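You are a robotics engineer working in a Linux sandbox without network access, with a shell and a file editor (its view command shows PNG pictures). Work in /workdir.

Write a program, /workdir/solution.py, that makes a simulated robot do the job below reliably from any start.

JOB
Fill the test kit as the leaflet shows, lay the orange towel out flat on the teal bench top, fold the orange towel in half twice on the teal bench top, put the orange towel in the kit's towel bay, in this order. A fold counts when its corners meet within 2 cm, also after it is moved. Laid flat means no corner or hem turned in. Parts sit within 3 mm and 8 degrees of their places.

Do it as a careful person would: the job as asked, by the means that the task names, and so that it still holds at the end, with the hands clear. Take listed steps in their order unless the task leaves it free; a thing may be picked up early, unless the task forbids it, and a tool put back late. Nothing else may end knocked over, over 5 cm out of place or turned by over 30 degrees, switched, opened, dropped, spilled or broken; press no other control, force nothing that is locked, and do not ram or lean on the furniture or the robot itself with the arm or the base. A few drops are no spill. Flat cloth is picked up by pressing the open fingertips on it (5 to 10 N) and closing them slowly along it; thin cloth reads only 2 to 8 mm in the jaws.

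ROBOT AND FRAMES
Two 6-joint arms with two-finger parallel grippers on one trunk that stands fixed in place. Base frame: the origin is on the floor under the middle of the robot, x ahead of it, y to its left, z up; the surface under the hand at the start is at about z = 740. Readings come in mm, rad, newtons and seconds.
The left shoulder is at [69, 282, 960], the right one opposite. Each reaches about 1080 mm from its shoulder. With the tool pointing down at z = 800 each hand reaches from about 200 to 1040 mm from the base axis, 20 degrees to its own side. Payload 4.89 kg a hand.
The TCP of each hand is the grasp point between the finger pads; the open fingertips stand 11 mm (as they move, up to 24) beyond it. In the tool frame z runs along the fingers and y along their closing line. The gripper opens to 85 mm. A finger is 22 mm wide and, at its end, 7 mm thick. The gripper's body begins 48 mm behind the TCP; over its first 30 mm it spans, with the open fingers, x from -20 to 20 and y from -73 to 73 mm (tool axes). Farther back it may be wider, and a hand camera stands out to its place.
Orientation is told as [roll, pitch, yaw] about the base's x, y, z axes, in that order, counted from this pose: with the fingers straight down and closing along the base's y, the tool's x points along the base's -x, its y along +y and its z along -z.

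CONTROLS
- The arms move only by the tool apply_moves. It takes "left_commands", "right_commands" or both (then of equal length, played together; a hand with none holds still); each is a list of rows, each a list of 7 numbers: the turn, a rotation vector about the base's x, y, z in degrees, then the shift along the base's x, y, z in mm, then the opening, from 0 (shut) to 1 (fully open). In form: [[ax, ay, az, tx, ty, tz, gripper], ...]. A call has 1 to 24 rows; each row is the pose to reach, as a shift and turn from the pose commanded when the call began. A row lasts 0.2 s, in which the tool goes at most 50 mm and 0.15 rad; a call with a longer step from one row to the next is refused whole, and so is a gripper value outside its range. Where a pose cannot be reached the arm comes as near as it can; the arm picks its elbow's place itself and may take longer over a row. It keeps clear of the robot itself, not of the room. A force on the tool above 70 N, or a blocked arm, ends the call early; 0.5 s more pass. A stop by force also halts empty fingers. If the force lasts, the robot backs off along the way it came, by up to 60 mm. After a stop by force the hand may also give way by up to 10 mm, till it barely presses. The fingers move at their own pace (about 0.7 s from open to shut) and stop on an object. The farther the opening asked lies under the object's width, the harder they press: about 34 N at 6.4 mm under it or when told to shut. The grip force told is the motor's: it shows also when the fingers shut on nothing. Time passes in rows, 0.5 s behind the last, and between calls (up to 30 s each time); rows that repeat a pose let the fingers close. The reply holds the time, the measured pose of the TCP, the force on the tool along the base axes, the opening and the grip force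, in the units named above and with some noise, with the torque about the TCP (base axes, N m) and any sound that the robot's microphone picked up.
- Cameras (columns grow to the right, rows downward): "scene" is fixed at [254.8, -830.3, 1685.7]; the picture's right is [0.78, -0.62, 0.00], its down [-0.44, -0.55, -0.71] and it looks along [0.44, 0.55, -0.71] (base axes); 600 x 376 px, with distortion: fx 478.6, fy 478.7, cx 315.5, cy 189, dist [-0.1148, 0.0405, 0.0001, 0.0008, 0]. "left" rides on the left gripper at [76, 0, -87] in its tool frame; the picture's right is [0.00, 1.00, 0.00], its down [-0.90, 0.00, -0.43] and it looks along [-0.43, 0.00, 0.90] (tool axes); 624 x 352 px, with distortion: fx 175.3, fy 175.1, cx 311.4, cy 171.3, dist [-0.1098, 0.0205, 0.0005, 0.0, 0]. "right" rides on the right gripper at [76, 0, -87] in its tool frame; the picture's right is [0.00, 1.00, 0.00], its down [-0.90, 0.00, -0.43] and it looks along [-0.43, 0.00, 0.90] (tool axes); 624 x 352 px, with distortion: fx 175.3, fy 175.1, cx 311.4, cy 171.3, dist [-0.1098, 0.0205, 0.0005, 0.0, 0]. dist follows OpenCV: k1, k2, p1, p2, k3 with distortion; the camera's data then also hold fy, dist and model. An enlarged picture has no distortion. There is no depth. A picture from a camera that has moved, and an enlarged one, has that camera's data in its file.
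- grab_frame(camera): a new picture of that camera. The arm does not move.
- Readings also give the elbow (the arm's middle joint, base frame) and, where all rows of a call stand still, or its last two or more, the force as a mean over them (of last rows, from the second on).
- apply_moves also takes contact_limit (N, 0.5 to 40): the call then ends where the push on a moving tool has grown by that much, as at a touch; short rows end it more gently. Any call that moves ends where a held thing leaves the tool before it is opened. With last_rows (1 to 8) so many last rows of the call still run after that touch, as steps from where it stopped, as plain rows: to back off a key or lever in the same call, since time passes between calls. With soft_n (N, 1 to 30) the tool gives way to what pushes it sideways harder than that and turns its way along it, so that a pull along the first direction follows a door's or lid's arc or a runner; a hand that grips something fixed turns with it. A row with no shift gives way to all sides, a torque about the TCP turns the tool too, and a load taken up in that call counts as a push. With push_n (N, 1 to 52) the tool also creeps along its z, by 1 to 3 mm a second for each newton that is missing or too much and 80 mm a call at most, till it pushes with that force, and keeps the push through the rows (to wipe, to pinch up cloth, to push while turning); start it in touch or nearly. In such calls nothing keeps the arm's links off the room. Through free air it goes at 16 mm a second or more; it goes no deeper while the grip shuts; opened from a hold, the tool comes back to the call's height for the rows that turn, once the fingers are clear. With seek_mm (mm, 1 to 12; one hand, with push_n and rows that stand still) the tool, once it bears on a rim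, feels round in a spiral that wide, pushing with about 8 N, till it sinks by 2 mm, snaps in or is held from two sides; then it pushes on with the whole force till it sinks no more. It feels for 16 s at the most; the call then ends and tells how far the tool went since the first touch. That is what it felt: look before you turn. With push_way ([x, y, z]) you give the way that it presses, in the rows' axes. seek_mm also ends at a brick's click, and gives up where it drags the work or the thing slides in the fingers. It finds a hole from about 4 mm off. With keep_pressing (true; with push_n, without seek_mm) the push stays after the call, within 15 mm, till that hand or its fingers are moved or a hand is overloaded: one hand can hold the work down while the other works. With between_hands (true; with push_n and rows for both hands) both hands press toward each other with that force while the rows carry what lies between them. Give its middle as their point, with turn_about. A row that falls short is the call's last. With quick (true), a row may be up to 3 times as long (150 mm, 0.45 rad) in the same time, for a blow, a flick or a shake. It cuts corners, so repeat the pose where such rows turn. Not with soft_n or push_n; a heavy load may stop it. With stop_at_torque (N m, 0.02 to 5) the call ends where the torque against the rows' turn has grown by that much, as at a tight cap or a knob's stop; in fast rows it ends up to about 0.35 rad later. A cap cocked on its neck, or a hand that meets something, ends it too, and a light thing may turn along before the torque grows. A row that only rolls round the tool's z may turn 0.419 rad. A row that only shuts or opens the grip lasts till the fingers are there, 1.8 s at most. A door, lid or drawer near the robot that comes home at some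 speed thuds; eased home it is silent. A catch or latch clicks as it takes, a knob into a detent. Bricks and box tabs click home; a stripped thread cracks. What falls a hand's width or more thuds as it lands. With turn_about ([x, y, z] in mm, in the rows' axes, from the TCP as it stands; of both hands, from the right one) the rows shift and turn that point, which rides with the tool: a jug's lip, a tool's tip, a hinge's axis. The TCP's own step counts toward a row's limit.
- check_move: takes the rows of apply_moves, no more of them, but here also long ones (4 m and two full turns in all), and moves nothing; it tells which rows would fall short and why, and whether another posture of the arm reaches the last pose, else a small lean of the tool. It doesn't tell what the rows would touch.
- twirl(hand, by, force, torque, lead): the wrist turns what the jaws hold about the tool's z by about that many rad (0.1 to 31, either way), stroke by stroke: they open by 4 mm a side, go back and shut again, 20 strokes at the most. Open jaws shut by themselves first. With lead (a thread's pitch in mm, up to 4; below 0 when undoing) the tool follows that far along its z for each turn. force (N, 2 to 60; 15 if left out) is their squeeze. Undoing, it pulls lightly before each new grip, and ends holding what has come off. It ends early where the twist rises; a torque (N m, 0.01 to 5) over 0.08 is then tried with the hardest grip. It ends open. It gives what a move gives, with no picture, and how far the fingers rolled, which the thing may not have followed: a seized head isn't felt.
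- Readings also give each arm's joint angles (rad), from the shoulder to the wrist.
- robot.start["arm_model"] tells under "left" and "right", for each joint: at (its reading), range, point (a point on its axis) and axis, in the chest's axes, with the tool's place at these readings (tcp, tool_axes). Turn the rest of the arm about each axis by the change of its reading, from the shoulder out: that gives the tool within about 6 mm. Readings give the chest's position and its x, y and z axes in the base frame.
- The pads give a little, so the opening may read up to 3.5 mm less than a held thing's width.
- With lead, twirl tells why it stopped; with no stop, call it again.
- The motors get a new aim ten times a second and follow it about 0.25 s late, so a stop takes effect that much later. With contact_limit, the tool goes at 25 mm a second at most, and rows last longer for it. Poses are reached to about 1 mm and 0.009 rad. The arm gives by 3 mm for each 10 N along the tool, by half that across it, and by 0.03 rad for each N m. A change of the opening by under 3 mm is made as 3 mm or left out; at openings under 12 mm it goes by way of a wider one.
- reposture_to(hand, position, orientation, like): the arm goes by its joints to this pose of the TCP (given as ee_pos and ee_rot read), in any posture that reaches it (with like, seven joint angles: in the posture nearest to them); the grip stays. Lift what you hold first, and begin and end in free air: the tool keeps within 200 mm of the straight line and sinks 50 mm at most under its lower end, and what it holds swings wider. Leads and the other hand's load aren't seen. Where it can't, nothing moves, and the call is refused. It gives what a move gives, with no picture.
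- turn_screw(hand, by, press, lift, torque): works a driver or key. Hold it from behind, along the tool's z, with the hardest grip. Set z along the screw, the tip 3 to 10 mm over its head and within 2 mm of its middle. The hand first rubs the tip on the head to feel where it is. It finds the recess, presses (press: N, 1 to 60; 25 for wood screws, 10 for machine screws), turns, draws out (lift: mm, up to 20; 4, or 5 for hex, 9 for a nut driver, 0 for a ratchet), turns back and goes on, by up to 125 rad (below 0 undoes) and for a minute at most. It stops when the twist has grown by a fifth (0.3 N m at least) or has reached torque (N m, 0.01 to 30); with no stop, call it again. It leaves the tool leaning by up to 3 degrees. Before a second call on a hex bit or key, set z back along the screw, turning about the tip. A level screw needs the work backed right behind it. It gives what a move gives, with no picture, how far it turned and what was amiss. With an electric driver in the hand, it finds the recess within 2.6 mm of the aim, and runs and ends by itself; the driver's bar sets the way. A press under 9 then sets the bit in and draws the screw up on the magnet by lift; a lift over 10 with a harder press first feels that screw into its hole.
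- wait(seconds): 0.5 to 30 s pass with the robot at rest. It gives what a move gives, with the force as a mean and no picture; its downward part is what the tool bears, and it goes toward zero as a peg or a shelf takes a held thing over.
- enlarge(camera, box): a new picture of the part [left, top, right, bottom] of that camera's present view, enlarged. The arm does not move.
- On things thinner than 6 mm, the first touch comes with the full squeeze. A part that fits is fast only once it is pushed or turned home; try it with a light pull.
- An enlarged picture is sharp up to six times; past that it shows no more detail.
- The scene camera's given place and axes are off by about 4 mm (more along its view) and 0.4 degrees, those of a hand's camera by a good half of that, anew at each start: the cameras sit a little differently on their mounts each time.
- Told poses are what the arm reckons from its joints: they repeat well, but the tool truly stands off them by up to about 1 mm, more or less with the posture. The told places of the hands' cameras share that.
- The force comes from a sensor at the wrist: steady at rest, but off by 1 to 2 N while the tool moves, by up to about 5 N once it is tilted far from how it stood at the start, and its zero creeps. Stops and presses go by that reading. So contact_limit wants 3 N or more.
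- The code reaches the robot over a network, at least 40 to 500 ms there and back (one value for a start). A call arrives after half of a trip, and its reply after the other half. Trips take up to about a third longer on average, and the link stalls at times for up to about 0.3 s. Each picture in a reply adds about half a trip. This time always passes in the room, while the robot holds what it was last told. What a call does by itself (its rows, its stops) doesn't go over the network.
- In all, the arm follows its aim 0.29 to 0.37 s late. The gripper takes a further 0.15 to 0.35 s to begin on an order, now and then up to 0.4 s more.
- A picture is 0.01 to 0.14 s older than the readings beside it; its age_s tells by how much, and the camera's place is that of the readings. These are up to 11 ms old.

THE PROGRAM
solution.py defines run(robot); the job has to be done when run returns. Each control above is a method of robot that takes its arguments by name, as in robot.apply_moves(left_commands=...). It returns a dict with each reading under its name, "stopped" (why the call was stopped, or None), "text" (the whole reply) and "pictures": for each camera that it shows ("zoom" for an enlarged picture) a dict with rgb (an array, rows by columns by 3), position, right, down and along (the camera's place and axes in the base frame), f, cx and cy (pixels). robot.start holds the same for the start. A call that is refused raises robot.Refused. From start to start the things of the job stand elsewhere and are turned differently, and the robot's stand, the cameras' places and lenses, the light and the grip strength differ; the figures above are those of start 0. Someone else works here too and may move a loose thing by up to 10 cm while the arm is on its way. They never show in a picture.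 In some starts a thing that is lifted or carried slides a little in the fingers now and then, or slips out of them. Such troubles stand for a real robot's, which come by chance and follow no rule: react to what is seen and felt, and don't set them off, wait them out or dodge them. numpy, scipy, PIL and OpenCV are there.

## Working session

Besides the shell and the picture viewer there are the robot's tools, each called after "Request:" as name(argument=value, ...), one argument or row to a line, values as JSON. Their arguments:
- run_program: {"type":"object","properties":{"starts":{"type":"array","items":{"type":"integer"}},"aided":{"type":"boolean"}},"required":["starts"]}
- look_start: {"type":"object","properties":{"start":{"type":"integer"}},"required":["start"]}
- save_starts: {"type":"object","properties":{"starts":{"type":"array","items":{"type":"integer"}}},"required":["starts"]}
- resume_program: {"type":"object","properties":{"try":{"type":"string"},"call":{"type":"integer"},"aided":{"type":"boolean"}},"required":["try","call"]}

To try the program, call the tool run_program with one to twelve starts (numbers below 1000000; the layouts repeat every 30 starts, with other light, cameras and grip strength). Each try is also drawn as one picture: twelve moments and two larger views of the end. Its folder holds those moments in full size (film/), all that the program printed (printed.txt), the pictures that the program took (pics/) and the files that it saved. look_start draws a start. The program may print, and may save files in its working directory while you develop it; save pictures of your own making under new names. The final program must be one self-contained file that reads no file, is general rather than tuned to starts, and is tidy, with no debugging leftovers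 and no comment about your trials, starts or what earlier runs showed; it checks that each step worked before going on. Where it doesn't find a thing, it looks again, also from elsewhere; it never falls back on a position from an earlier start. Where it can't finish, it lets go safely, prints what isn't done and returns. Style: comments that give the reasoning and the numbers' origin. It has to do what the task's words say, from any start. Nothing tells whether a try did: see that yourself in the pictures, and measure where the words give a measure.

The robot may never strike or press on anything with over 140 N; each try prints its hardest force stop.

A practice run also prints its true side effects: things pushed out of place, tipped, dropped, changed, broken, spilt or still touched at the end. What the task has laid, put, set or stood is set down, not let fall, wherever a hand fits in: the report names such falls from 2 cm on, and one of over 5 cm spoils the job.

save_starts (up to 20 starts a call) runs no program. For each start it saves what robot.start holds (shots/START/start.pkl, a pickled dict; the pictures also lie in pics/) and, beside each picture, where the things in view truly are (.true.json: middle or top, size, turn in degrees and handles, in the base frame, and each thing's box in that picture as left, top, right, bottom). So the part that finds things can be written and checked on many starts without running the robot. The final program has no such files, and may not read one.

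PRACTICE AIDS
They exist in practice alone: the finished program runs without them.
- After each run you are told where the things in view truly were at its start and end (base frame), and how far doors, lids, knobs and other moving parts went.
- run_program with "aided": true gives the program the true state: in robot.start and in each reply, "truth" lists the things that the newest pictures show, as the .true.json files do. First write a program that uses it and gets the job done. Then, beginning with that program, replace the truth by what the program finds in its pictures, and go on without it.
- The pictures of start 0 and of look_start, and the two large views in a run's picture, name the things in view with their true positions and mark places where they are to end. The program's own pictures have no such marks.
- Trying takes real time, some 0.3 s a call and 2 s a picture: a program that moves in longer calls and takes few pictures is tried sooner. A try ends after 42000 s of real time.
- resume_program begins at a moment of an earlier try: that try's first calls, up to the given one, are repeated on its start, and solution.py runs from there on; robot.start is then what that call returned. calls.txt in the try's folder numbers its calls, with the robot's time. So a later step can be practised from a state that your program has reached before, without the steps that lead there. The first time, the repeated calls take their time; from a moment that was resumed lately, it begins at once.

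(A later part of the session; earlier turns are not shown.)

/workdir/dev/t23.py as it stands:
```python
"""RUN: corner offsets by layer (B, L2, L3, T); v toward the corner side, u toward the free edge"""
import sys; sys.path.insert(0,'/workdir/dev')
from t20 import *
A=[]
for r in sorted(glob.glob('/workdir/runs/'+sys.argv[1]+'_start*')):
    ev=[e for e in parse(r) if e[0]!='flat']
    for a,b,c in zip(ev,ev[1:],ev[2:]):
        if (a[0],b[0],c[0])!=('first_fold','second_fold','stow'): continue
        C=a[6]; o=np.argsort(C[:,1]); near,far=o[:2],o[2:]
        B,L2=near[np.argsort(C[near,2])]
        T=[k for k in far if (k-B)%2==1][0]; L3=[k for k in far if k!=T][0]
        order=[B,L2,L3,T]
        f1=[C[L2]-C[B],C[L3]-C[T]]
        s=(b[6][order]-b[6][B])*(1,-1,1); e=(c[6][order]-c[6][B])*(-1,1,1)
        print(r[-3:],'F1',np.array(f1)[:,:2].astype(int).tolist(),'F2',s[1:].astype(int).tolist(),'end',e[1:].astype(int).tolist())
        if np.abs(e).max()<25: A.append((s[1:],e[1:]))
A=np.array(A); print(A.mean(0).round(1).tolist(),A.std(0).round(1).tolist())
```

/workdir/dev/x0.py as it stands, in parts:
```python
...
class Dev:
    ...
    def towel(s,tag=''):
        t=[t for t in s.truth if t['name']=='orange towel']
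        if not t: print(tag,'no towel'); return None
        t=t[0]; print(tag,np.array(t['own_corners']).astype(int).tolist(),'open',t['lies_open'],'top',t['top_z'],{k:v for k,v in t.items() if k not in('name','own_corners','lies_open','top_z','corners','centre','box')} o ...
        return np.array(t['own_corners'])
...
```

Request:
run_program(
  starts=[150,151,155,156,157,158,159,160,164,168,170,171],
  aided=true,
)

```text
start 150: the program ran to its end; ended at 459 s after 245 calls; force stops 0; side effects: none; picture: runs/030_start150/film.png
truly, at the start (base frame, mm): blue test gauge middle [508.0, 44.0, 755.0], turned -125.0 degrees; green test gauge middle [410.0, -153.0, 755.0], turned -144.0 degrees; red test gauge middle [662.0, -26.0, 755.0], turned -79.0 degrees; small test adapter middle [653.0, 70.0, 756.0], turned -102.0 degrees; test coupling middle [500.0, -47.0, 758.0], turned 111.0 degrees; medium test adapter middle [533.0, -139.0, 756.0], turned -115.0 degrees; test coupling middle [682.0, -179.0, 758.0], turned -141.0 degrees; large test adapter middle [685.0, -119.0, 756.0], turned 107.0 degrees; test coupling middle [589.0, -114.0, 758.0], turned 39.0 degrees; orange towel middle [544.0, 254.0, 754.0], its own corners [[600.0, 275.0, 741.0], [654.0, 211.0, 745.0], [461.0, 249.0, 741.0], [454.0, 353.0, 741.0]], 34% lying open; teal bench top top [700.0, -20.0, 740.0], turned -90.0 degrees; kit's towel bay top [622.0, -345.0, 744.0], turned -90.0 degrees; test kit case middle [558.0, -345.0, 754.0], turned -90.0 degrees
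truly, at the end (base frame, mm): blue test gauge middle [488.0, -277.0, 767.0], turned -90.0 degrees; green test gauge middle [487.0, -346.0, 767.0], turned -93.0 degrees; red test gauge middle [487.0, -414.0, 767.0], turned -91.0 degrees; small test adapter middle [422.0, -294.0, 768.0], turned -97.0 degrees; test coupling middle [422.0, -260.0, 770.0], turned 110.0 degrees; medium test adapter middle [423.0, -360.0, 768.0], turned -91.0 degrees; test coupling middle [423.0, -327.0, 770.0], turned -139.0 degrees; large test adapter middle [422.0, -428.0, 768.0], turned 89.0 degrees; test coupling middle [423.0, -393.0, 770.0], turned 43.0 degrees; orange towel middle [620.0, -345.0, 748.0], its own corners [[547.0, -277.0, 747.0], [549.0, -281.0, 745.0], [551.0, -279.0, 750.0], [551.0, -272.0, 747.0]], 27% lying open; teal bench top top [700.0, -20.0, 740.0], turned -90.0 degrees; kit's towel bay top [622.0, -345.0, 744.0], turned -90.0 degrees; test kit case middle [558.0, -345.0, 754.0], turned -90.0 degrees; test kit leaflet middle [898.0, -186.0, 873.0], turned -90.0 degrees
Done: the kit is full, and the towel lies folded in its bay.
kit9@186 0.33 0.57 0.75 0.94b6 W 0.95b3 F1 0.49[p4] P 0.49[p10] F2 0.25[g11] P 0.25[g19] ST 0.26[g9]

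start 151: the program ran to its end; ended at 364 s after 188 calls; force stops 0; side effects: none; picture: runs/030_start151/film.png
truly, at the start (base frame, mm): blue test gauge middle [652.0, 85.0, 755.0], turned 90.0 degrees; green test gauge middle [481.0, -119.0, 755.0], turned 121.0 degrees; red test gauge middle [544.0, -24.0, 755.0], turned -175.0 degrees; small test adapter middle [346.0, 92.0, 756.0], turned -11.0 degrees; test coupling middle [366.0, -61.0, 758.0], turned 129.0 degrees; medium test adapter middle [457.0, 152.0, 756.0], turned -38.0 degrees; test coupling middle [673.0, -120.0, 758.0], turned 51.0 degrees; large test adapter middle [436.0, -20.0, 756.0], turned -87.0 degrees; test coupling middle [429.0, 61.0, 758.0], turned 89.0 degrees; orange towel middle [522.0, 233.0, 755.0], its own corners [[570.0, 243.0, 741.0], [613.0, 189.0, 746.0], [436.0, 220.0, 741.0], [513.0, 322.0, 744.0]], 30% lying open; teal bench top top [650.0, 30.0, 740.0], turned -90.0 degrees; kit's towel bay top [572.0, -295.0, 744.0], turned -90.0 degrees; test kit leaflet middle [830.0, -135.0, 873.0], turned -88.0 degrees; test kit case middle [508.0, -295.0, 754.0], turned -90.0 degrees
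truly, at the end (base frame, mm): blue test gauge middle [438.0, -227.0, 767.0], turned -92.0 degrees; green test gauge middle [437.0, -296.0, 767.0], turned -90.0 degrees; red test gauge middle [438.0, -364.0, 767.0], turned -93.0 degrees; small test adapter middle [346.0, 92.0, 756.0], turned -11.0 degrees; test coupling middle [366.0, -61.0, 758.0], turned 129.0 degrees; medium test adapter middle [457.0, 152.0, 756.0], turned -38.0 degrees; test coupling middle [673.0, -120.0, 758.0], turned 51.0 degrees; large test adapter middle [373.0, -377.0, 768.0], turned -91.0 degrees; test coupling middle [429.0, 61.0, 758.0], turned 89.0 degrees; orange towel middle [522.0, 233.0, 755.0], its own corners [[570.0, 243.0, 741.0], [613.0, 189.0, 746.0], [436.0, 220.0, 741.0], [513.0, 322.0, 744.0]], 30% lying open; teal bench top top [650.0, 30.0, 740.0], turned -90.0 degrees; kit's towel bay top [572.0, -295.0, 744.0], turned -90.0 degrees; test kit case middle [508.0, -295.0, 754.0], turned -90.0 degrees
Not done: the kit is not full. Pockets still empty: medium, small, coupling, coupling, coupling. The towel is not stowed.

start 155: the program ran to its end; ended at 461 s after 245 calls; force stops 0; side effects: none; picture: runs/030_start155/film.png
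truly, at the start (base frame, mm): blue test gauge middle [538.0, 10.0, 755.0], turned 173.0 degrees; green test gauge middle [493.0, 103.0, 755.0], turned -23.0 degrees; red test gauge middle [685.0, 30.0, 755.0], turned -93.0 degrees; small test adapter middle [793.0, 110.0, 756.0], turned -55.0 degrees; test coupling middle [754.0, -7.0, 758.0], turned -62.0 degrees; medium test adapter middle [649.0, 118.0, 756.0], turned 121.0 degrees; test coupling middle [802.0, 34.0, 758.0], turned 118.0 degrees; large test adapter middle [639.0, -78.0, 756.0], turned -177.0 degrees; test coupling middle [758.0, -87.0, 758.0], turned 155.0 degrees; orange towel middle [639.0, 288.0, 755.0], its own corners [[692.0, 291.0, 741.0], [739.0, 235.0, 742.0], [552.0, 299.0, 741.0], [653.0, 374.0, 741.0]], 31% lying open; teal bench top top [750.0, 30.0, 740.0], turned -90.0 degrees; kit's towel bay top [672.0, -295.0, 744.0], turned -90.0 degrees; test kit case middle [608.0, -295.0, 754.0], turned -90.0 degrees; test kit leaflet middle [956.0, -96.0, 873.0], turned -87.0 degrees
truly, at the end (base frame, mm): blue test gauge middle [537.0, -227.0, 767.0], turned -88.0 degrees; green test gauge middle [537.0, -297.0, 767.0], turned -89.0 degrees; red test gauge middle [537.0, -364.0, 767.0], turned -92.0 degrees; small test adapter middle [472.0, -245.0, 768.0], turned -29.0 degrees; test coupling middle [473.0, -278.0, 770.0], turned -61.0 degrees; medium test adapter middle [471.0, -312.0, 768.0], turned 150.0 degrees; test coupling middle [472.0, -212.0, 770.0], turned 118.0 degrees; large test adapter middle [472.0, -379.0, 768.0], turned -149.0 degrees; test coupling middle [472.0, -344.0, 770.0], turned 177.0 degrees; orange towel middle [669.0, -298.0, 748.0], its own corners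 [[599.0, -230.0, 746.0], [600.0, -231.0, 745.0], [600.0, -231.0, 750.0], [600.0, -227.0, 748.0]], 27% lying open; teal bench top top [750.0, 30.0, 740.0], turned -90.0 degrees; kit's towel bay top [672.0, -295.0, 744.0], turned -90.0 degrees; test kit case middle [608.0, -296.0, 754.0], turned -90.0 degrees; test kit leaflet middle [956.0, -96.0, 873.0], turned -87.0 degrees
Done: the kit is full, and the towel lies folded in its bay.
kit9@188 0.30 0.55 0.94b7 W W 0.93b2 0.97b5 F1 0.50[p7] P 0.49[p16] F2 0.26[g7] P 0.26[g13] ST 0.26[g5]

start 156: the program ran to its end; ended at 500 s after 252 calls; force stops 0; side effects: none; picture: runs/030_start156/film.png
truly, at the start (base frame, mm): blue test gauge middle [443.0, 20.0, 755.0], turned -28.0 degrees; green test gauge middle [623.0, -169.0, 755.0], turned 123.0 degrees; red test gauge middle [363.0, -100.0, 755.0], turned -56.0 degrees; small test adapter middle [368.0, 0.0, 756.0], turned -1.0 degrees; test coupling middle [647.0, 52.0, 758.0], turned -92.0 degrees; medium test adapter middle [568.0, 85.0, 756.0], turned 58.0 degrees; test coupling middle [531.0, -78.0, 758.0], turned 7.0 degrees; large test adapter middle [527.0, -170.0, 756.0], turned 35.0 degrees; test coupling middle [588.0, -104.0, 758.0], turned -122.0 degrees; orange towel middle [457.0, 250.0, 759.0], its own corners [[507.0, 277.0, 741.0], [552.0, 219.0, 774.0], [363.0, 202.0, 741.0], [435.0, 330.0, 776.0]], 29% lying open; teal bench top top [650.0, -20.0, 740.0], turned -90.0 degrees; kit's towel bay top [572.0, -345.0, 744.0], turned -90.0 degrees; test kit leaflet middle [847.0, -227.0, 873.0], turned -88.0 degrees; test kit case middle [508.0, -345.0, 754.0], turned -90.0 degrees
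truly, at the end (base frame, mm): blue test gauge middle [438.0, -276.0, 767.0], turned -91.0 degrees; green test gauge middle [437.0, -345.0, 767.0], turned -90.0 degrees; red test gauge middle [437.0, -412.0, 767.0], turned -92.0 degrees; small test adapter middle [372.0, -292.0, 768.0], turned 28.0 degrees; test coupling middle [372.0, -260.0, 770.0], turned -93.0 degrees; medium test adapter middle [372.0, -359.0, 768.0], turned 89.0 degrees; test coupling middle [372.0, -393.0, 770.0], turned 47.0 degrees; large test adapter middle [372.0, -426.0, 768.0], turned 30.0 degrees; test coupling middle [371.0, -326.0, 770.0], turned -120.0 degrees; orange towel middle [570.0, -345.0, 748.0], its own corners [[503.0, -278.0, 745.0], [501.0, -280.0, 750.0], [502.0, -274.0, 747.0], [500.0, -276.0, 746.0]], 27% lying open; teal bench top top [650.0, -20.0, 740.0], turned -90.0 degrees; kit's towel bay top [572.0, -344.0, 744.0], turned -90.0 degrees; test kit case middle [508.0, -344.0, 754.0], turned -90.0 degrees; test kit leaflet middle [847.0, -227.0, 873.0], turned -88.0 degrees
Done: the kit is full, and the towel lies folded in its bay.
kit9@173 0.28 0.40 0.38 0.52 0.90b6 0.95b5 W 0.96b3 F1 0.49[p5] P 0.49[p5] F2 0.25[g7] P 0.25[g14] ST 0.26[g7]

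start 157: the program ran to its end; ended at 603 s after 272 calls; force stops 0; side effects: none; picture: runs/030_start157/film.png
truly, at the start (base frame, mm): blue test gauge middle [627.0, 0.0, 755.0], turned 179.0 degrees; green test gauge middle [728.0, 89.0, 755.0], turned 164.0 degrees; red test gauge middle [489.0, 105.0, 755.0], turned 92.0 degrees; small test adapter middle [430.0, 124.0, 756.0], turned 85.0 degrees; test coupling middle [722.0, 29.0, 758.0], turned -23.0 degrees; medium test adapter middle [604.0, 115.0, 756.0], turned 15.0 degrees; test coupling middle [601.0, 68.0, 758.0], turned -26.0 degrees; large test adapter middle [414.0, -106.0, 756.0], turned 156.0 degrees; test coupling middle [518.0, 46.0, 758.0], turned 64.0 degrees; orange towel middle [524.0, 271.0, 756.0], its own corners [[575.0, 297.0, 741.0], [634.0, 261.0, 754.0], [441.0, 216.0, 741.0], [484.0, 356.0, 755.0]], 32% lying open; teal bench top top [700.0, 30.0, 740.0], turned -90.0 degrees; kit's towel bay top [622.0, -295.0, 744.0], turned -90.0 degrees; test kit case middle [558.0, -295.0, 754.0], turned -90.0 degrees; test kit leaflet middle [902.0, -118.0, 873.0], turned -88.0 degrees
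truly, at the end (base frame, mm): blue test gauge middle [487.0, -228.0, 767.0], turned -91.0 degrees; green test gauge middle [487.0, -296.0, 767.0], turned -94.0 degrees; red test gauge middle [487.0, -364.0, 767.0], turned -90.0 degrees; small test adapter middle [422.0, -244.0, 768.0], turned 88.0 degrees; test coupling middle [423.0, -213.0, 770.0], turned -23.0 degrees; medium test adapter middle [424.0, -312.0, 768.0], turned 31.0 degrees; test coupling middle [422.0, -279.0, 770.0], turned -26.0 degrees; large test adapter middle [423.0, -379.0, 768.0], turned 153.0 degrees; test coupling middle [423.0, -345.0, 770.0], turned 65.0 degrees; orange towel middle [617.0, -288.0, 748.0], its own corners [[548.0, -216.0, 754.0], [547.0, -218.0, 747.0], [548.0, -218.0, 745.0], [549.0, -225.0, 753.0]], 27% lying open; teal bench top top [700.0, 30.0, 740.0], turned -90.0 degrees; kit's towel bay top [622.0, -297.0, 744.0], turned -90.0 degrees; test kit case middle [558.0, -297.0, 754.0], turned -90.0 degrees; test kit leaflet middle [902.0, -118.0, 873.0], turned -88.0 degrees
Done: the kit is full, and the towel lies folded in its bay.
kit9@226 0.32 0.32 0.45 0.46 0.63 0.72 0.95b7 W W 0.96b3 F1 0.50[p17] P 0.49[p18] F2 0.25[g11] P 0.25[g18] ST 0.25[g11]

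start 158: the program ran to its end; ended at 425 s after 222 calls; force stops 0; side effects: none; picture: runs/030_start158/film.png
truly, at the start (base frame, mm): blue test gauge middle [482.0, 67.0, 755.0], turned 17.0 degrees; green test gauge middle [659.0, -4.0, 755.0], turned -89.0 degrees; red test gauge middle [677.0, -151.0, 755.0], turned 83.0 degrees; small test adapter middle [826.0, -16.0, 756.0], turned 130.0 degrees; test coupling middle [483.0, -79.0, 758.0], turned -13.0 degrees; medium test adapter middle [805.0, -203.0, 756.0], turned -34.0 degrees; test coupling middle [574.0, 47.0, 758.0], turned -122.0 degrees; large test adapter middle [665.0, 105.0, 756.0], turned 4.0 degrees; test coupling middle [756.0, -137.0, 758.0], turned -154.0 degrees; orange towel middle [557.0, 245.0, 753.0], its own corners [[611.0, 255.0, 741.0], [658.0, 204.0, 743.0], [467.0, 221.0, 741.0], [535.0, 322.0, 747.0]], 33% lying open; teal bench top top [750.0, -20.0, 740.0], turned -90.0 degrees; kit's towel bay top [672.0, -345.0, 744.0], turned -90.0 degrees; test kit case middle [608.0, -345.0, 754.0], turned -90.0 degrees
truly, at the end (base frame, mm): blue test gauge middle [536.0, -277.0, 767.0], turned -89.0 degrees; green test gauge middle [538.0, -346.0, 767.0], turned -91.0 degrees; red test gauge middle [537.0, -413.0, 767.0], turned -89.0 degrees; small test adapter middle [472.0, -293.0, 768.0], turned 147.0 degrees; test coupling middle [472.0, -393.0, 770.0], turned -13.0 degrees; medium test adapter middle [472.0, -360.0, 768.0], turned -30.0 degrees; test coupling middle [472.0, -261.0, 770.0], turned -123.0 degrees; large test adapter middle [472.0, -427.0, 768.0], turned 30.0 degrees; test coupling middle [473.0, -328.0, 770.0], turned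 -154.0 degrees; orange towel middle [671.0, -341.0, 748.0], its own corners [[601.0, -270.0, 747.0], [598.0, -276.0, 745.0], [605.0, -272.0, 745.0], [602.0, -276.0, 751.0]], 27% lying open; teal bench top top [750.0, -20.0, 740.0], turned -90.0 degrees; kit's towel bay top [672.0, -345.0, 744.0], turned -90.0 degrees; test kit case middle [608.0, -345.0, 754.0], turned -90.0 degrees; test kit leaflet middle [968.0, -160.0, 873.0], turned -92.0 degrees
Done: the kit is full, and the towel lies folded in its bay.
kit9@190 0.33 0.63 0.95b7 W W 0.96b5 F1 0.49[p8] P 0.49[p13] F2 0.25[g13] P 0.26[g13] ST 0.25[g8]

start 159: the program ran to its end; ended at 606 s after 276 calls; force stops 0; side effects: none; picture: runs/030_start159/film.png
truly, at the start (base frame, mm): blue test gauge middle [586.0, -121.0, 755.0], turned -35.0 degrees; green test gauge middle [571.0, 12.0, 755.0], turned 15.0 degrees; red test gauge middle [691.0, -105.0, 755.0], turned -44.0 degrees; small test adapter middle [705.0, 8.0, 756.0], turned 56.0 degrees; test coupling middle [659.0, -252.0, 758.0], turned -150.0 degrees; medium test adapter middle [500.0, -74.0, 756.0], turned -52.0 degrees; test coupling middle [784.0, -225.0, 758.0], turned 83.0 degrees; large test adapter middle [497.0, -10.0, 756.0], turned -95.0 degrees; test coupling middle [591.0, -203.0, 758.0], turned -119.0 degrees; orange towel middle [577.0, 217.0, 757.0], its own corners [[630.0, 221.0, 741.0], [674.0, 156.0, 748.0], [469.0, 214.0, 741.0], [553.0, 301.0, 755.0]], 31% lying open; teal bench top top [750.0, -70.0, 740.0], turned -90.0 degrees; kit's towel bay top [672.0, -395.0, 744.0], turned -90.0 degrees; test kit case middle [608.0, -395.0, 754.0], turned -90.0 degrees
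truly, at the end (base frame, mm): blue test gauge middle [536.0, -327.0, 767.0], turned -88.0 degrees; green test gauge middle [536.0, -395.0, 767.0], turned -87.0 degrees; red test gauge middle [538.0, -463.0, 767.0], turned -90.0 degrees; small test adapter middle [471.0, -343.0, 768.0], turned 26.0 degrees; test coupling middle [473.0, -443.0, 770.0], turned -150.0 degrees; medium test adapter middle [472.0, -409.0, 768.0], turned -32.0 degrees; test coupling middle [472.0, -311.0, 770.0], turned 83.0 degrees; large test adapter middle [472.0, -476.0, 768.0], turned -89.0 degrees; test coupling middle [473.0, -377.0, 770.0], turned -119.0 degrees; orange towel middle [670.0, -388.0, 748.0], its own corners [[602.0, -322.0, 745.0], [599.0, -325.0, 754.0], [601.0, -319.0, 754.0], [600.0, -321.0, 747.0]], 27% lying open; teal bench top top [750.0, -70.0, 740.0], turned -90.0 degrees; kit's towel bay top [672.0, -395.0, 744.0], turned -90.0 degrees; test kit case middle [608.0, -395.0, 754.0], turned -90.0 degrees; test kit leaflet middle [952.0, -152.0, 873.0], turned -86.0 degrees
Done: the kit is full, and the towel lies folded in its bay.
kit9@286 0.31 0.53 0.76 0.84 0.96b5 F1 0.49[p6] P 0.49[p6] F2 0.25[g10] P 0.25[g12] ST 0.26[g10]

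start 160: the program ran to its end; ended at 441 s after 245 calls; force stops 0; side effects: none; picture: runs/030_start160/film.png
truly, at the start (base frame, mm): blue test gauge middle [739.0, -122.0, 755.0], turned -118.0 degrees; green test gauge middle [754.0, 15.0, 755.0], turned 158.0 degrees; red test gauge middle [649.0, -86.0, 755.0], turned -151.0 degrees; small test adapter middle [582.0, -103.0, 756.0], turned 155.0 degrees; test coupling middle [479.0, -111.0, 758.0], turned 87.0 degrees; medium test adapter middle [523.0, -85.0, 756.0], turned 139.0 degrees; test coupling middle [476.0, -151.0, 758.0], turned -84.0 degrees; large test adapter middle [570.0, -164.0, 756.0], turned 73.0 degrees; test coupling middle [493.0, -195.0, 758.0], turned 14.0 degrees; orange towel middle [588.0, 197.0, 754.0], its own corners [[641.0, 210.0, 741.0], [693.0, 154.0, 745.0], [493.0, 188.0, 741.0], [575.0, 273.0, 745.0]], 33% lying open; teal bench top top [750.0, -20.0, 740.0], turned -90.0 degrees; kit's towel bay top [672.0, -345.0, 744.0], turned -90.0 degrees; test kit case middle [608.0, -345.0, 754.0], turned -90.0 degrees; test kit leaflet middle [944.0, -231.0, 873.0], turned -83.0 degrees
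truly, at the end (base frame, mm): blue test gauge middle [538.0, -277.0, 767.0], turned -93.0 degrees; green test gauge middle [538.0, -345.0, 767.0], turned -92.0 degrees; red test gauge middle [538.0, -413.0, 767.0], turned -93.0 degrees; small test adapter middle [472.0, -293.0, 768.0], turned 155.0 degrees; test coupling middle [473.0, -262.0, 770.0], turned 87.0 degrees; medium test adapter middle [471.0, -360.0, 768.0], turned 145.0 degrees; test coupling middle [473.0, -327.0, 770.0], turned -85.0 degrees; large test adapter middle [472.0, -426.0, 768.0], turned 89.0 degrees; test coupling middle [472.0, -393.0, 770.0], turned 21.0 degrees; orange towel middle [671.0, -342.0, 748.0], its own corners [[605.0, -269.0, 747.0], [602.0, -272.0, 745.0], [608.0, -270.0, 745.0], [603.0, -276.0, 751.0]], 27% lying open; teal bench top top [750.0, -20.0, 740.0], turned -90.0 degrees; kit's towel bay top [672.0, -345.0, 744.0], turned -90.0 degrees; test kit case middle [608.0, -345.0, 754.0], turned -90.0 degrees; test kit leaflet middle [944.0, -231.0, 873.0], turned -83.0 degrees
Done: the kit is full, and the towel lies folded in its bay.
kit9@215 0.32 0.60 0.95b5 W 0.96b4 F1 0.49[p10] P 0.49[p11] F2 0.25[g11] P 0.26[g11] ST 0.25[g10]

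start 164: the program ran to its end; ended at 582 s after 244 calls; force stops 0; side effects: none; picture: runs/030_start164/film.png
truly, at the start (base frame, mm): blue test gauge middle [617.0, -20.0, 755.0], turned 45.0 degrees; green test gauge middle [806.0, -93.0, 755.0], turned 109.0 degrees; red test gauge middle [723.0, -101.0, 755.0], turned 18.0 degrees; small test adapter middle [653.0, 92.0, 756.0], turned 95.0 degrees; test coupling middle [660.0, 140.0, 758.0], turned 137.0 degrees; medium test adapter middle [538.0, -102.0, 756.0], turned -68.0 degrees; test coupling middle [570.0, 86.0, 758.0], turned 11.0 degrees; large test adapter middle [529.0, -43.0, 756.0], turned -166.0 degrees; test coupling middle [478.0, 90.0, 758.0], turned 5.0 degrees; orange towel middle [575.0, 311.0, 756.0], its own corners [[628.0, 316.0, 741.0], [690.0, 270.0, 750.0], [478.0, 305.0, 741.0], [533.0, 398.0, 747.0]], 30% lying open; teal bench top top [750.0, 30.0, 740.0], turned -90.0 degrees; kit's towel bay top [672.0, -295.0, 744.0], turned -90.0 degrees; test kit case middle [608.0, -295.0, 754.0], turned -90.0 degrees; test kit leaflet middle [969.0, -65.0, 873.0], turned -86.0 degrees
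truly, at the end (base frame, mm): blue test gauge middle [536.0, -227.0, 767.0], turned -89.0 degrees; green test gauge middle [537.0, -294.0, 767.0], turned -91.0 degrees; red test gauge middle [537.0, -364.0, 767.0], turned -89.0 degrees; small test adapter middle [472.0, -243.0, 768.0], turned 92.0 degrees; test coupling middle [472.0, -211.0, 770.0], turned 137.0 degrees; medium test adapter middle [472.0, -311.0, 768.0], turned -90.0 degrees; test coupling middle [472.0, -343.0, 770.0], turned 11.0 degrees; large test adapter middle [472.0, -377.0, 768.0], turned -150.0 degrees; test coupling middle [472.0, -277.0, 770.0], turned 5.0 degrees; orange towel middle [668.0, -293.0, 748.0], its own corners [[598.0, -221.0, 747.0], [600.0, -225.0, 745.0], [605.0, -229.0, 751.0], [599.0, -219.0, 748.0]], 27% lying open; teal bench top top [750.0, 30.0, 740.0], turned -90.0 degrees; kit's towel bay top [672.0, -295.0, 744.0], turned -90.0 degrees; test kit case middle [608.0, -295.0, 754.0], turned -90.0 degrees
Done: the kit is full, and the towel lies folded in its bay.
kit9@275 0.28 0.49 0.77 0.95b4 F1 0.49[p9] P 0.48[p9] F2 0.25[g12] P 0.26[g17] ST 0.25[g12]

start 168: the program ran to its end; ended at 488 s after 240 calls; force stops 0; side effects: none; picture: runs/030_start168/film.png
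truly, at the start (base frame, mm): blue test gauge middle [388.0, -112.0, 755.0], turned -93.0 degrees; green test gauge middle [548.0, -173.0, 755.0], turned 61.0 degrees; red test gauge middle [659.0, -105.0, 755.0], turned 109.0 degrees; small test adapter middle [561.0, -33.0, 756.0], turned -85.0 degrees; test coupling middle [403.0, -210.0, 758.0], turned -67.0 degrees; medium test adapter middle [621.0, -192.0, 756.0], turned -150.0 degrees; test coupling middle [564.0, -100.0, 758.0], turned 10.0 degrees; large test adapter middle [657.0, 47.0, 756.0], turned 133.0 degrees; test coupling middle [448.0, -134.0, 758.0], turned -152.0 degrees; orange towel middle [521.0, 178.0, 757.0], its own corners [[574.0, 196.0, 741.0], [628.0, 152.0, 747.0], [436.0, 155.0, 741.0], [508.0, 251.0, 775.0]], 31% lying open; teal bench top top [650.0, -70.0, 740.0], turned -90.0 degrees; kit's towel bay top [572.0, -395.0, 744.0], turned -90.0 degrees; test kit case middle [508.0, -395.0, 754.0], turned -90.0 degrees; test kit leaflet middle [860.0, -178.0, 873.0], turned -88.0 degrees
truly, at the end (base frame, mm): blue test gauge middle [437.0, -328.0, 767.0], turned -90.0 degrees; green test gauge middle [437.0, -396.0, 767.0], turned -90.0 degrees; red test gauge middle [436.0, -463.0, 767.0], turned -94.0 degrees; small test adapter middle [372.0, -344.0, 768.0], turned -94.0 degrees; test coupling middle [372.0, -443.0, 770.0], turned -67.0 degrees; medium test adapter middle [372.0, -410.0, 768.0], turned -151.0 degrees; test coupling middle [371.0, -311.0, 770.0], turned 10.0 degrees; large test adapter middle [372.0, -477.0, 768.0], turned 150.0 degrees; test coupling middle [373.0, -378.0, 770.0], turned -153.0 degrees; orange towel middle [568.0, -392.0, 748.0],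 its own corners [[500.0, -318.0, 750.0], [503.0, -317.0, 749.0], [508.0, -316.0, 747.0], [497.0, -328.0, 751.0]], 27% lying open; teal bench top top [650.0, -70.0, 740.0], turned -90.0 degrees; kit's towel bay top [572.0, -395.0, 744.0], turned -90.0 degrees; test kit case middle [508.0, -395.0, 754.0], turned -90.0 degrees; test kit leaflet middle [860.0, -178.0, 873.0], turned -88.0 degrees
Done: the kit is full, and the towel lies folded in its bay.
kit9@194 0.30 0.66 0.89 0.89 0.95b5 W 0.95b4 F1 0.50[p7] P 0.49[p7] F2 0.25[g9] P 0.26[g15] ST 0.26[g17]

start 170: the program ran to its end; ended at 573 s after 315 calls; force stops 0; side effects: none; picture: runs/030_start170/film.png
truly, at the start (base frame, mm): blue test gauge middle [741.0, -88.0, 755.0], turned 89.0 degrees; green test gauge middle [602.0, 37.0, 755.0], turned 68.0 degrees; red test gauge middle [580.0, -116.0, 755.0], turned 87.0 degrees; small test adapter middle [441.0, -38.0, 756.0], turned 174.0 degrees; test coupling middle [469.0, 149.0, 758.0], turned -14.0 degrees; medium test adapter middle [511.0, -113.0, 756.0], turned 41.0 degrees; test coupling middle [534.0, 79.0, 758.0], turned 1.0 degrees; large test adapter middle [566.0, 122.0, 756.0], turned -80.0 degrees; test coupling middle [474.0, 108.0, 758.0], turned -133.0 degrees; orange towel middle [542.0, 295.0, 753.0], its own corners [[602.0, 315.0, 741.0], [641.0, 255.0, 772.0], [460.0, 253.0, 741.0], [425.0, 397.0, 741.0]], 41% lying open; teal bench top top [700.0, 30.0, 740.0], turned -90.0 degrees; kit's towel bay top [622.0, -295.0, 744.0], turned -90.0 degrees; test kit case middle [558.0, -295.0, 754.0], turned -90.0 degrees
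truly, at the end (base frame, mm): blue test gauge middle [486.0, -228.0, 767.0], turned -91.0 degrees; green test gauge middle [487.0, -296.0, 767.0], turned -91.0 degrees; red test gauge middle [486.0, -364.0, 767.0], turned -87.0 degrees; small test adapter middle [421.0, -243.0, 768.0], turned -152.0 degrees; test coupling middle [421.0, -212.0, 770.0], turned 167.0 degrees; medium test adapter middle [422.0, -311.0, 768.0], turned 35.0 degrees; test coupling middle [421.0, -343.0, 770.0], turned 1.0 degrees; large test adapter middle [422.0, -377.0, 768.0], turned -88.0 degrees; test coupling middle [422.0, -278.0, 770.0], turned -133.0 degrees; orange towel middle [617.0, -290.0, 748.0], its own corners [[546.0, -219.0, 746.0], [551.0, -222.0, 745.0], [552.0, -225.0, 754.0], [549.0, -220.0, 748.0]], 26% lying open; teal bench top top [700.0, 30.0, 740.0], turned -90.0 degrees; kit's towel bay top [622.0, -295.0, 744.0], turned -90.0 degrees; test kit case middle [558.0, -295.0, 754.0], turned -90.0 degrees
Done: the kit is full, and the towel lies folded in its bay.
kit9@369 0.40 0.52 0.94b4 F1 0.49[p9] P 0.48[p17] F2 0.25[g13] P 0.25[g18] ST 0.25[g12]

start 171: the program ran to its end; ended at 416 s after 216 calls; force stops 0; side effects: none; picture: runs/030_start171/film.png
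truly, at the start (base frame, mm): blue test gauge middle [493.0, 3.0, 755.0], turned -103.0 degrees; green test gauge middle [611.0, -31.0, 755.0], turned -89.0 degrees; red test gauge middle [784.0, 40.0, 755.0], turned -125.0 degrees; small test adapter middle [655.0, 164.0, 756.0], turned -105.0 degrees; test coupling middle [723.0, -28.0, 758.0], turned 9.0 degrees; medium test adapter middle [708.0, -136.0, 756.0], turned 102.0 degrees; test coupling middle [688.0, -80.0, 758.0], turned -13.0 degrees; large test adapter middle [644.0, 68.0, 756.0], turned -64.0 degrees; test coupling middle [505.0, 128.0, 758.0], turned 52.0 degrees; orange towel middle [593.0, 290.0, 755.0], its own corners [[645.0, 312.0, 741.0], [699.0, 249.0, 743.0], [484.0, 272.0, 741.0], [598.0, 368.0, 747.0]], 31% lying open; teal bench top top [750.0, 30.0, 740.0], turned -90.0 degrees; kit's towel bay top [672.0, -295.0, 744.0], turned -90.0 degrees; test kit case middle [608.0, -295.0, 754.0], turned -90.0 degrees
truly, at the end (base frame, mm): blue test gauge middle [539.0, -227.0, 767.0], turned -93.0 degrees; green test gauge middle [538.0, -295.0, 767.0], turned -94.0 degrees; red test gauge middle [537.0, -363.0, 767.0], turned -94.0 degrees; small test adapter middle [473.0, -242.0, 768.0], turned -92.0 degrees; test coupling middle [474.0, -276.0, 770.0], turned 14.0 degrees; medium test adapter middle [473.0, -309.0, 768.0], turned 86.0 degrees; test coupling middle [473.0, -342.0, 770.0], turned 31.0 degrees; large test adapter middle [472.0, -377.0, 768.0], turned -91.0 degrees; test coupling middle [474.0, -209.0, 770.0], turned 52.0 degrees; orange towel middle [672.0, -290.0, 748.0], its own corners [[611.0, -211.0, 749.0], [607.0, -220.0, 748.0], [611.0, -211.0, 745.0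], [606.0, -226.0, 753.0]], 27% lying open; teal bench top top [750.0, 30.0, 740.0], turned -90.0 degrees; kit's towel bay top [672.0, -297.0, 744.0], turned -91.0 degrees; test kit case middle [608.0, -296.0, 754.0], turned -91.0 degrees; test kit leaflet middle [958.0, -80.0, 873.0], turned -84.0 degrees
Done: the kit is full, and the towel lies folded in its bay.
kit9@188 0.30 0.70 0.94b8 W 0.95b4 F1 0.49[p13] P 0.49[p13] F2 0.25[g17] P 0.25[g17] ST 0.25[g18]
```

```bash
cd /workdir
grep -v "^  #.* n[0-9]" runs/030_start151/log.txt | cut -c1-150 | sed -n '45,110p'
```

```text
take ('large', [436.3, -21.1], 34, 0, 740.0) -50.0 
take -> 42.91
aim_at_pocket ('large', [436.3, -21.1], 34, 0, 740.0) 3 -54.0 42.91 
  #55 pic14 right [[570, 243, 741], [613, 189, 746], [436, 220, 741], [513, 322, 744]] open 0.3 top 793.0
aim_at_pocket -> True
insert ('large', [436.3, -21.1], 34, 0, 740.0) 3 42.91 
  #60 pic15 right [[570, 243, 741], [613, 189, 746], [436, 220, 741], [513, 322, 744]] open 0.3 top 793.0
insert -> True
approach medium 
  #62 pic16 right [[570, 243, 741], [613, 189, 746], [436, 220, 741], [513, 322, 744]] open 0.3 top 793.0
stand_up ('small', [458.9, 147.3], None, 0, 740.0) 
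examine ('small', [458.9, 147.3], None, 0, 740.0) 
  #64 pic17 right [[570, 243, 741], [613, 189, 746], [436, 220, 741], [513, 322, 744]] open 0.3 top 793.0
examine -> ('medium', [457.3, 152.1], None, 0, 740.0)
approach medium 
  #66 pic18 right [[570, 243, 741], [613, 189, 746], [436, 220, 741], [513, 322, 744]] open 0.3 top 793.0
approach medium 
survey medium 
  #68 pic19 right [[570, 243, 741], [613, 189, 746], [436, 220, 741], [513, 322, 744]] open 0.3 top 793.0
  #70 pic20 right [[570, 243, 741], [613, 189, 746], [436, 220, 741], [513, 322, 744]] open 0.3 top 793.0
approach medium 
survey medium 
  #72 pic21 right [[570, 243, 741], [613, 189, 746], [436, 220, 741], [513, 322, 744]] open 0.3 top 793.0
  #74 pic22 right [[570, 243, 741], [613, 189, 746], [436, 220, 741], [513, 322, 744]] open 0.3 top 793.0
approach medium 
survey medium 
  #76 pic23 right [[570, 243, 741], [613, 189, 746], [436, 220, 741], [513, 322, 744]] open 0.3 top 793.0
  #78 pic24 right [[570, 243, 741], [613, 189, 746], [436, 220, 741], [513, 322, 744]] open 0.3 top 793.0
approach medium 
survey medium 
  #80 pic25 right [[570, 243, 741], [613, 189, 746], [436, 220, 741], [513, 322, 744]] open 0.3 top 793.0
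  #82 pic26 right [[570, 243, 741], [613, 189, 746], [436, 220, 741], [513, 322, 744]] open 0.3 top 793.0
approach medium 
survey medium 
  #84 pic27 right [[570, 243, 741], [613, 189, 746], [436, 220, 741], [513, 322, 744]] open 0.3 top 793.0
  #86 pic28 right [[570, 243, 741], [613, 189, 746], [436, 220, 741], [513, 322, 744]] open 0.3 top 793.0
approach medium 
survey medium 
  #88 pic29 right [[570, 243, 741], [613, 189, 746], [436, 220, 741], [513, 322, 744]] open 0.3 top 793.0
  #90 pic30 right [[570, 243, 741], [613, 189, 746], [436, 220, 741], [513, 322, 744]] open 0.3 top 793.0
approach medium 
survey medium 
  #92 pic31 right [[570, 243, 741], [613, 189, 746], [436, 220, 741], [513, 322, 744]] open 0.3 top 793.0
  #94 pic32 right [[570, 243, 741], [613, 189, 746], [436, 220, 741], [513, 322, 744]] open 0.3 top 793.0
approach medium 
survey medium 
  #96 pic33 right [[570, 243, 741], [613, 189, 746], [436, 220, 741], [513, 322, 744]] open 0.3 top 793.0
  #98 pic34 right [[570, 243, 741], [613, 189, 746], [436, 220, 741], [513, 322, 744]] open 0.3 top 793.0
approach medium 
survey medium 
  #100 pic35 right [[570, 243, 741], [613, 189, 746], [436, 220, 741], [513, 322, 744]] open 0.3 top 793.0
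  #102 pic36 right [[570, 243, 741], [613, 189, 746], [436, 220, 741], [513, 322, 744]] open 0.3 top 793.0
approach medium 
survey medium 
  #104 pic37 right [[570, 243, 741], [613, 189, 746], [436, 220, 741], [513, 322, 744]] open 0.3 top 793.0
  #106 pic38 right [[570, 243, 741], [613, 189, 746], [436, 220, 741], [513, 322, 744]] open 0.3 top 793.0
approach medium 
survey medium 
  #108 pic39 right [[570, 243, 741], [613, 189, 746], [436, 220, 741], [513, 322, 744]] open 0.3 top 793.0
  #110 pic40 right [[570, 243, 741], [613, 189, 746], [436, 220, 741], [513, 322, 744]] open 0.3 top 793.0
approach medium 
survey medium 
  #112 pic41 right [[570, 243, 741], [613, 189, 746], [436, 220, 741], [513, 322, 744]] open 0.3 top 793.0
  #114 pic42 right [[570, 243, 741], [613, 189, 746], [436, 220, 741], [513, 322, 744]] open 0.3 top 793.0
approach medium 
survey medium 
```

```bash
cd /workdir; for s in 170 159 164 157 160; do echo "== $s"; awk '/^measure_bench/{exit} !/^  #/' runs/030_start$s/log.txt | grep -v "^take (\|^approach [a-z]\|^aim_at_pocket (\|^insert (\|^locate_case ->" | sed -e 's/^approach -> (\(.[a-z]*\).*/A\1/' -e 's/^take -> .*/T/' -e 's/^aim_at_pocket -> True/a/' -e 's/^insert -> True/i/' | cut -c1-60 | tr '\n' ' '; echo; grep -h "sound\|left the tool\|slid" runs/030_start$s/log.txt | grep "^  #" | cut -c1-130 | head -5; done; grep -h "^bench" runs/030_*/log.txt; python3 dev/t23.py 030
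```

```text
== 170
calibrate  locate_case  survey red  A'red T aim_at_pocket -> False clear_case  locate_case  survey red  stand_up ('red', [562.2, -110.1], None, 0, 740.0)  examine ('red', [562.2, -110.1], None, 0, 740.0)  examine -> ('red', [562.2, -110.1], -24, 90, 740.0) clear_spot  clear_spot -> [[466.6, 44.7], -60] fetch ('red', [562.2, -110.1], -24, 90, 740.0) [466.6, 44.7] set_aside 51.1 [466.6, 44.7] -60.0 24.25  fetch -> True examine ('red', [466.6, 44.7], None, 0, 740.0)  examine -> ('red', [463.4, 43.1], -60, 90, 740.0) quarter_turn ('red', [463.4, 43.1], -60, 90, 740.0) -60.0  examine ('red', [463.4, 43.1], -60, 90, 740.0)  examine -> ('red', [464.2, 40.7], None, 180, 740.0) quarter_turn ('red', [464.2, 40.7], None, 180, 740.0) -60  examine ('red', [464.2, 40.7], None, 180, 740.0)  examine -> ('red', [457.8, 39.1], -60, 90, 740.0) quarter_turn ('red', [457.8, 39.1], -60, 90, 740.0) -60.0  examine ('red', [457.8, 39.1], -60, 90, 740.0)  examine -> ('red', [457.8, 38.3], None, 0, 740.0) survey red  A'red T a i A'green T a i A'blue T a i A'large T a i A'medium T a i A'small T a i A'coupling T a i A'coupling T a i A'coupling T aim_at_pocket -> False clear_case  locate_case  survey coupling  A'coupling stand_up ('coupling', [435.0, 106.7], None, 0, 740.0)  examine ('coupling', [435.0, 106.7], None, 0, 740.0)  examine -> ('coupling', [449.4, 113.9], -120, 90, 740.0) clear_spot  clear_spot -> [[540.5, -15.6], 60] fetch ('coupling', [449.4, 113.9], -120, 90, 740.0) [540.5,  set_aside 19.2 [540.5, -15.6] -120.0 28.03  fetch -> True examine ('coupling', [540.5, -15.6], None, 0, 740.0)  examine -> ('coupling', [540.5, -16.4], 60, 90, 740.0) quarter_turn ('coupling', [540.5, -16.4], 60, 90, 740.0) 60. examine ('coupling', [540.5, -16.4], 60, 90, 740.0)  examine -> ('coupling',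 [541.3, -14.0], None, 0, 740.0) survey coupling  A'coupling T a i clear_case  locate_case  
  #16 t23.5 r65 n24 R[564.2, -152.0, 833.2] F[0.8, 1.0, -0.6] w1.9 stopped in row 5 (right hand): the held thing left the tool; th
  #173 t277.0 r829 n13 R[464.0, 77.3, 843.2] F[0.5, 0.9, -0.3] w0.0 stopped in row 5 (right hand): the held thing left the tool; t
== 159
calibrate  locate_case  survey red  A'red T a i A'green T a i A'blue T a i A'large T a i A'medium stand_up ('medium', [501.0, -73.0], 8, 0, 740.0)  examine ('medium', [501.0, -73.0], 8, 0, 740.0)  survey medium  A'medium T a i A'small T a i A'coupling T a i A'coupling T a i survey coupling  clear_case  locate_case  survey coupling  clear_case  locate_case  A'coupling T a i clear_case  locate_case  
== 164
calibrate  locate_case  survey red  A'red stand_up ('red', [722.7, -100.4], 242.0, 0, 740.0)  examine ('red', [722.7, -100.4], 242.0, 0, 740.0)  survey red  A'red T a i A'green T a i A'blue T a i A'large T a i A'medium T a i A'small T a i A'coupling T a i A'coupling T a i A'coupling T a i clear_case  locate_case  
== 157
calibrate  locate_case  survey red  A'red T a i A'green T a i A'blue T a i A'large T a i A'medium T a i A'small stand_up ('small', [429.7, 124.9], 24, 0, 740.0)  examine ('small', [429.7, 124.9], 24, 0, 740.0)  survey small  A'small T a i A'coupling T a i A'coupling T a i A'coupling T a i clear_case  locate_case  
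== 160
calibrate  locate_case  survey red  A'red T a i A'green T aim_at_pocket -> False clear_case  locate_case  survey green  A'green stand_up ('green', [732.0, -11.4], 32.0, 0, 740.0)  examine ('green', [732.0, -11.4], 32.0, 0, 740.0)  survey green  A'green T a i A'blue T a i A'large T a i A'medium T a i A'small T a i A'coupling T a i A'coupling T aim_at_pocket -> False clear_case  locate_case  survey coupling  A'coupling T a i A'coupling T a i clear_case  locate_case  
  #28 t41.6 r114 n16 R[682.9, -72.2, 833.6] F[-0.3, -0.4, 0.5] w0.0 stopped in row 7 (right hand): the held thing left the tool; t
  #121 t173.7 r479 n8 R[479.7, -193.8, 843.5] F[-0.9, 0.2, -0.5] w0.0 stopped in row 4 (right hand): the held thing left the tool;
bench 354.4 575.1 [700.0, -20.0, 740.0] [-1.8  2.1 -0.5  0.   0.   0. ]
bench 403.9 624.5 [750.0, 30.0, 740.0] [ 0.  -0.8 -2.3  0.   0.   0. ]
bench 303.3 575.4 [650.0, -20.0, 740.0] [ 0.6  1.9 -2.5  0.   0.   0. ]
bench 353.7 625.9 [700.0, 30.0, 740.0] [-2.1  2.5  0.4  0.   0.   0. ]
bench 404.2 575.7 [750.0, -20.0, 740.0] [2.2 2.5 3.9 0.  0.  0. ]
bench 403.9 525.2 [750.0, -70.0, 740.0] [-1.3  2.3  1.3  0.   0.   0. ]
bench 403.9 575.7 [750.0, -20.0, 740.0] [0.4 2.3 0.7 0.  0.  0. ]
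bench 403.9 625.4 [750.0, 30.0, 740.0] [-0.2  1.5  2.8  0.   0.   0. ]
bench 304.3 526.2 [650.0, -70.0, 740.0] [ 0.3  0.7 -2.8  0.   0.   0. ]
bench 354.7 627.1 [700.0, 30.0, 740.0] [-0.1 -0.7 -0.9  0.   0.   0. ]
bench 404.0 625.1 [750.0, 30.0, 740.0] [-0.7  3.3 -0.7  0.   0.   0. ]
150 F1 [[2, -1], [3, 1]] F2 [[2, 2, 2], [-3, 10, 2], [-3, 3, 4]] end [[2, 4, 2], [-2, 9, 2], [-2, 2, 5]]
155 F1 [[2, -1], [5, -4]] F2 [[2, 0, 2], [-1, 6, 2], [-3, 4, 4]] end [[1, 1, 1], [0, 4, 3], [0, 0, 5]]
156 F1 [[5, 1], [3, 1]] F2 [[4, -1, 1], [0, 5, 2], [0, -1, 5]] end [[3, 2, 1], [1, 4, 2], [2, -2, 5]]
157 F1 [[-1, 8], [5, 1]] F2 [[0, -4, 2], [-2, 2, 8], [-6, -5, 8]] end [[1, 0, 2], [0, 2, 9], [-1, -7, 8]]
158 F1 [[6, 5], [6, -2]] F2 [[5, -4, 1], [1, 8, 3], [-2, 3, 6]] end [[7, -4, 0], [4, 2, 2], [3, -4, 6]]
159 F1 [[4, 4], [1, 2]] F2 [[2, -2, 1], [0, 2, 9], [1, -3, 9]] end [[2, 1, 2], [1, 3, 9], [3, -3, 9]]
160 F1 [[8, 5], [3, 2]] F2 [[7, -4, 1], [1, 5, 3], [1, 0, 7]] end [[6, -2, 0], [3, 1, 2], [5, -6, 6]]
164 F1 [[4, -2], [9, 2]] F2 [[4, 2, 2], [1, 7, 3], [-7, -1, 7]] end [[2, 4, 2], [1, 6, 3], [-5, -4, 6]]
168 F1 [[6, 4], [3, 2]] F2 [[3, -3, 1], [5, 3, 3], [5, -5, 5]] end [[5, -1, 2], [8, -2, 3], [11, -12, 4]]
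170 F1 [[3, -7], [8, -2]] F2 [[3, 7, 2], [0, 6, 4], [-5, 1, 10]] end [[5, 3, 1], [2, 2, 3], [-1, -3, 9]]
171 F1 [[1, 10], [7, 4]] F2 [[1, -9, 3], [-5, 7, 3], [-8, -4, 6]] end [[4, -9, 3], [0, 0, 4], [5, -15, 8]]
[[[3.0, -1.5, 1.6], [-0.3, 5.5, 3.8], [-2.5, -0.7, 6.5]], [[3.5, -0.1, 1.5], [1.6, 2.8, 3.8], [1.8, -4.9, 6.5]]] [[[1.9, 4.0, 0.6], [2.5, 2.4, 2.3], [3.8, 3.1, 1.9]], [[2.0, 3.7, 0.9], [2.5, 2.8, 2.5], [4.1, 4.7, 1.7]]]
```

```bash
cd /workdir; cat dev/pk.py | head -20; cat dev/t14.py | head -30; python3 dev/pk.py 2 runs/030_start151:16,17,18,19,20,21; grep -n "#6[1-9] \|#70 " runs/030_start151/log.txt | cut -c1-120
```

```text
import sys; sys.path.insert(0,'/workdir/dev')
from seq import *
ims=[]
for a in sys.argv[2:]:
    run,ps=a.split(':'); S=shots(run)
    for p in ps.split(','):
        im=cv2.imread(S[int(p)]['file']); cv2.putText(im,run.split('start')[-1]+' p'+p+' '+S[int(p)]['tag'],(4,16),0,0.55,(0,255,255),1); ims.append(im)
mont(ims,'/workdir/out/a.png',int(sys.argv[1]),480,320)
import sys,glob,time; sys.path.insert(0,'/workdir/dev')
from seq import *
def view(s):
    p=loadpic(s['file']); b=p['rgb'][coloured(p['rgb'],'teal')>0]; g=np.ones(3)
    if len(b)>20000: c=np.median(b[::7],axis=0); g=TEAL/c if c.max()<225 else np.full(3,TEAL[0]/c[0])
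    return View(p,s['mount'],g)
def tcase(S):
    for s in S:
        for t in s['truth']:
            if 'case' in t['name'] and 'centre' in t: return t
def truecase(S):
    t=tcase(S); return Case(np.array(t['centre'][:2])+(-71.5,0),0)
if __name__=='__main__':
    bad=0;n=0
    for run in sorted(glob.glob('runs/01[78]_start*')):
        S=shots(run); case=truecase(S); s=S[3]; v=view(s)
        P=[p for p in spot_parts(v,v.place[:2]-(220,480),v.place[:2]+(320,480),case)]
        T=[t for t in s['truth'] if t['name'].split()[-1] in('gauge','adapter','coupling')]
        miss=[t['name'] for t in T if not any(np.linalg.norm(p.place-t['centre'][:2])<8 and t['name'].replace('test ','').split()[0] in alike(p.kind) for p in P)]
        false=[(p.kind,p.place.round(),p.base) for p in P if not any(np.linalg.norm(p.place-t['centre'][:2])<8 for t in T)]
        if miss or false or len(P)!=9: print(run,len(T),len(P),miss,false)
    for run,p in (('017_start30',17),('013_start13',20),('018_start46',24),('018_start51',4),('018_start51',6)):
        S=shots('runs/'+run); v=view(S[p]); print(run,[(q.kind,*q.place.round().astype(int).tolist(),q.base) for q in spot_parts(v,v.place[:2]-(220,480),v.place[:2]+(320,480),truecase(S))])
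    for run,p,kind,xy in (('013_start13',21,'medium',(405,-91)),('013_start20',18,'large',(579,40)),('018_start46',25,'coupling',(622,-194)),('018_start46',26,'coupling',(622,-194)),('017_start30',17,'blue',(557,-58))):
        S=shots('runs/'+run); v=view(S[p]); t=time.time(); q=examine_part(v,Part(kind,xy),[]); print(run,q and (q.kind,q.place.round(),q.turn,q.tilt),round(time.time()-t,1),[(t['centre'],t['yaw'],t['tilt']) for t in S[p]['truth'] if t.get('tilt',0)>20 and 'test' in t['name']])
98:  #61 t123.0 r310 n13 R[456.2, 151.8, 845.0] F[0.4, 0.1, 0.0] w29.1  
99:  #62 pic16 right [[570, 243, 741], [613, 189, 746], [436, 220, 741], [513, 322, 744]] open 0.3 top 793.0
102:  #63 t126.0 r317 n6 R[458.2, 71.1, 869.7] F[0.5, 0.3, -0.3] w40.3  
103:  #64 pic17 right [[570, 243, 741], [613, 189, 746], [436, 220, 741], [513, 322, 744]] open 0.3 top 793.0
106:  #65 t129.9 r329 n6 R[345.6, 91.7, 844.7] F[0.6, 0.0, -0.4] w27.3  
107:  #66 pic18 right [[570, 243, 741], [613, 189, 746], [436, 220, 741], [513, 322, 744]] open 0.3 top 793.0
110:  #67 t133.4 r340 n9 R[587.3, -6.3, 1129.6] F[0.5, 0.0, -0.8] w85.2  
111:  #68 pic19 right [[570, 243, 741], [613, 189, 746], [436, 220, 741], [513, 322, 744]] open 0.3 top 793.0
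112:  #69 t137.6 r353 n10 R[346.1, 91.2, 844.6] F[0.2, -0.2, -0.1] w27.3  
113:  #70 pic20 right [[570, 243, 741], [613, 189, 746], [436, 220, 741], [513, 322, 744]] open 0.3 top 793.0
```

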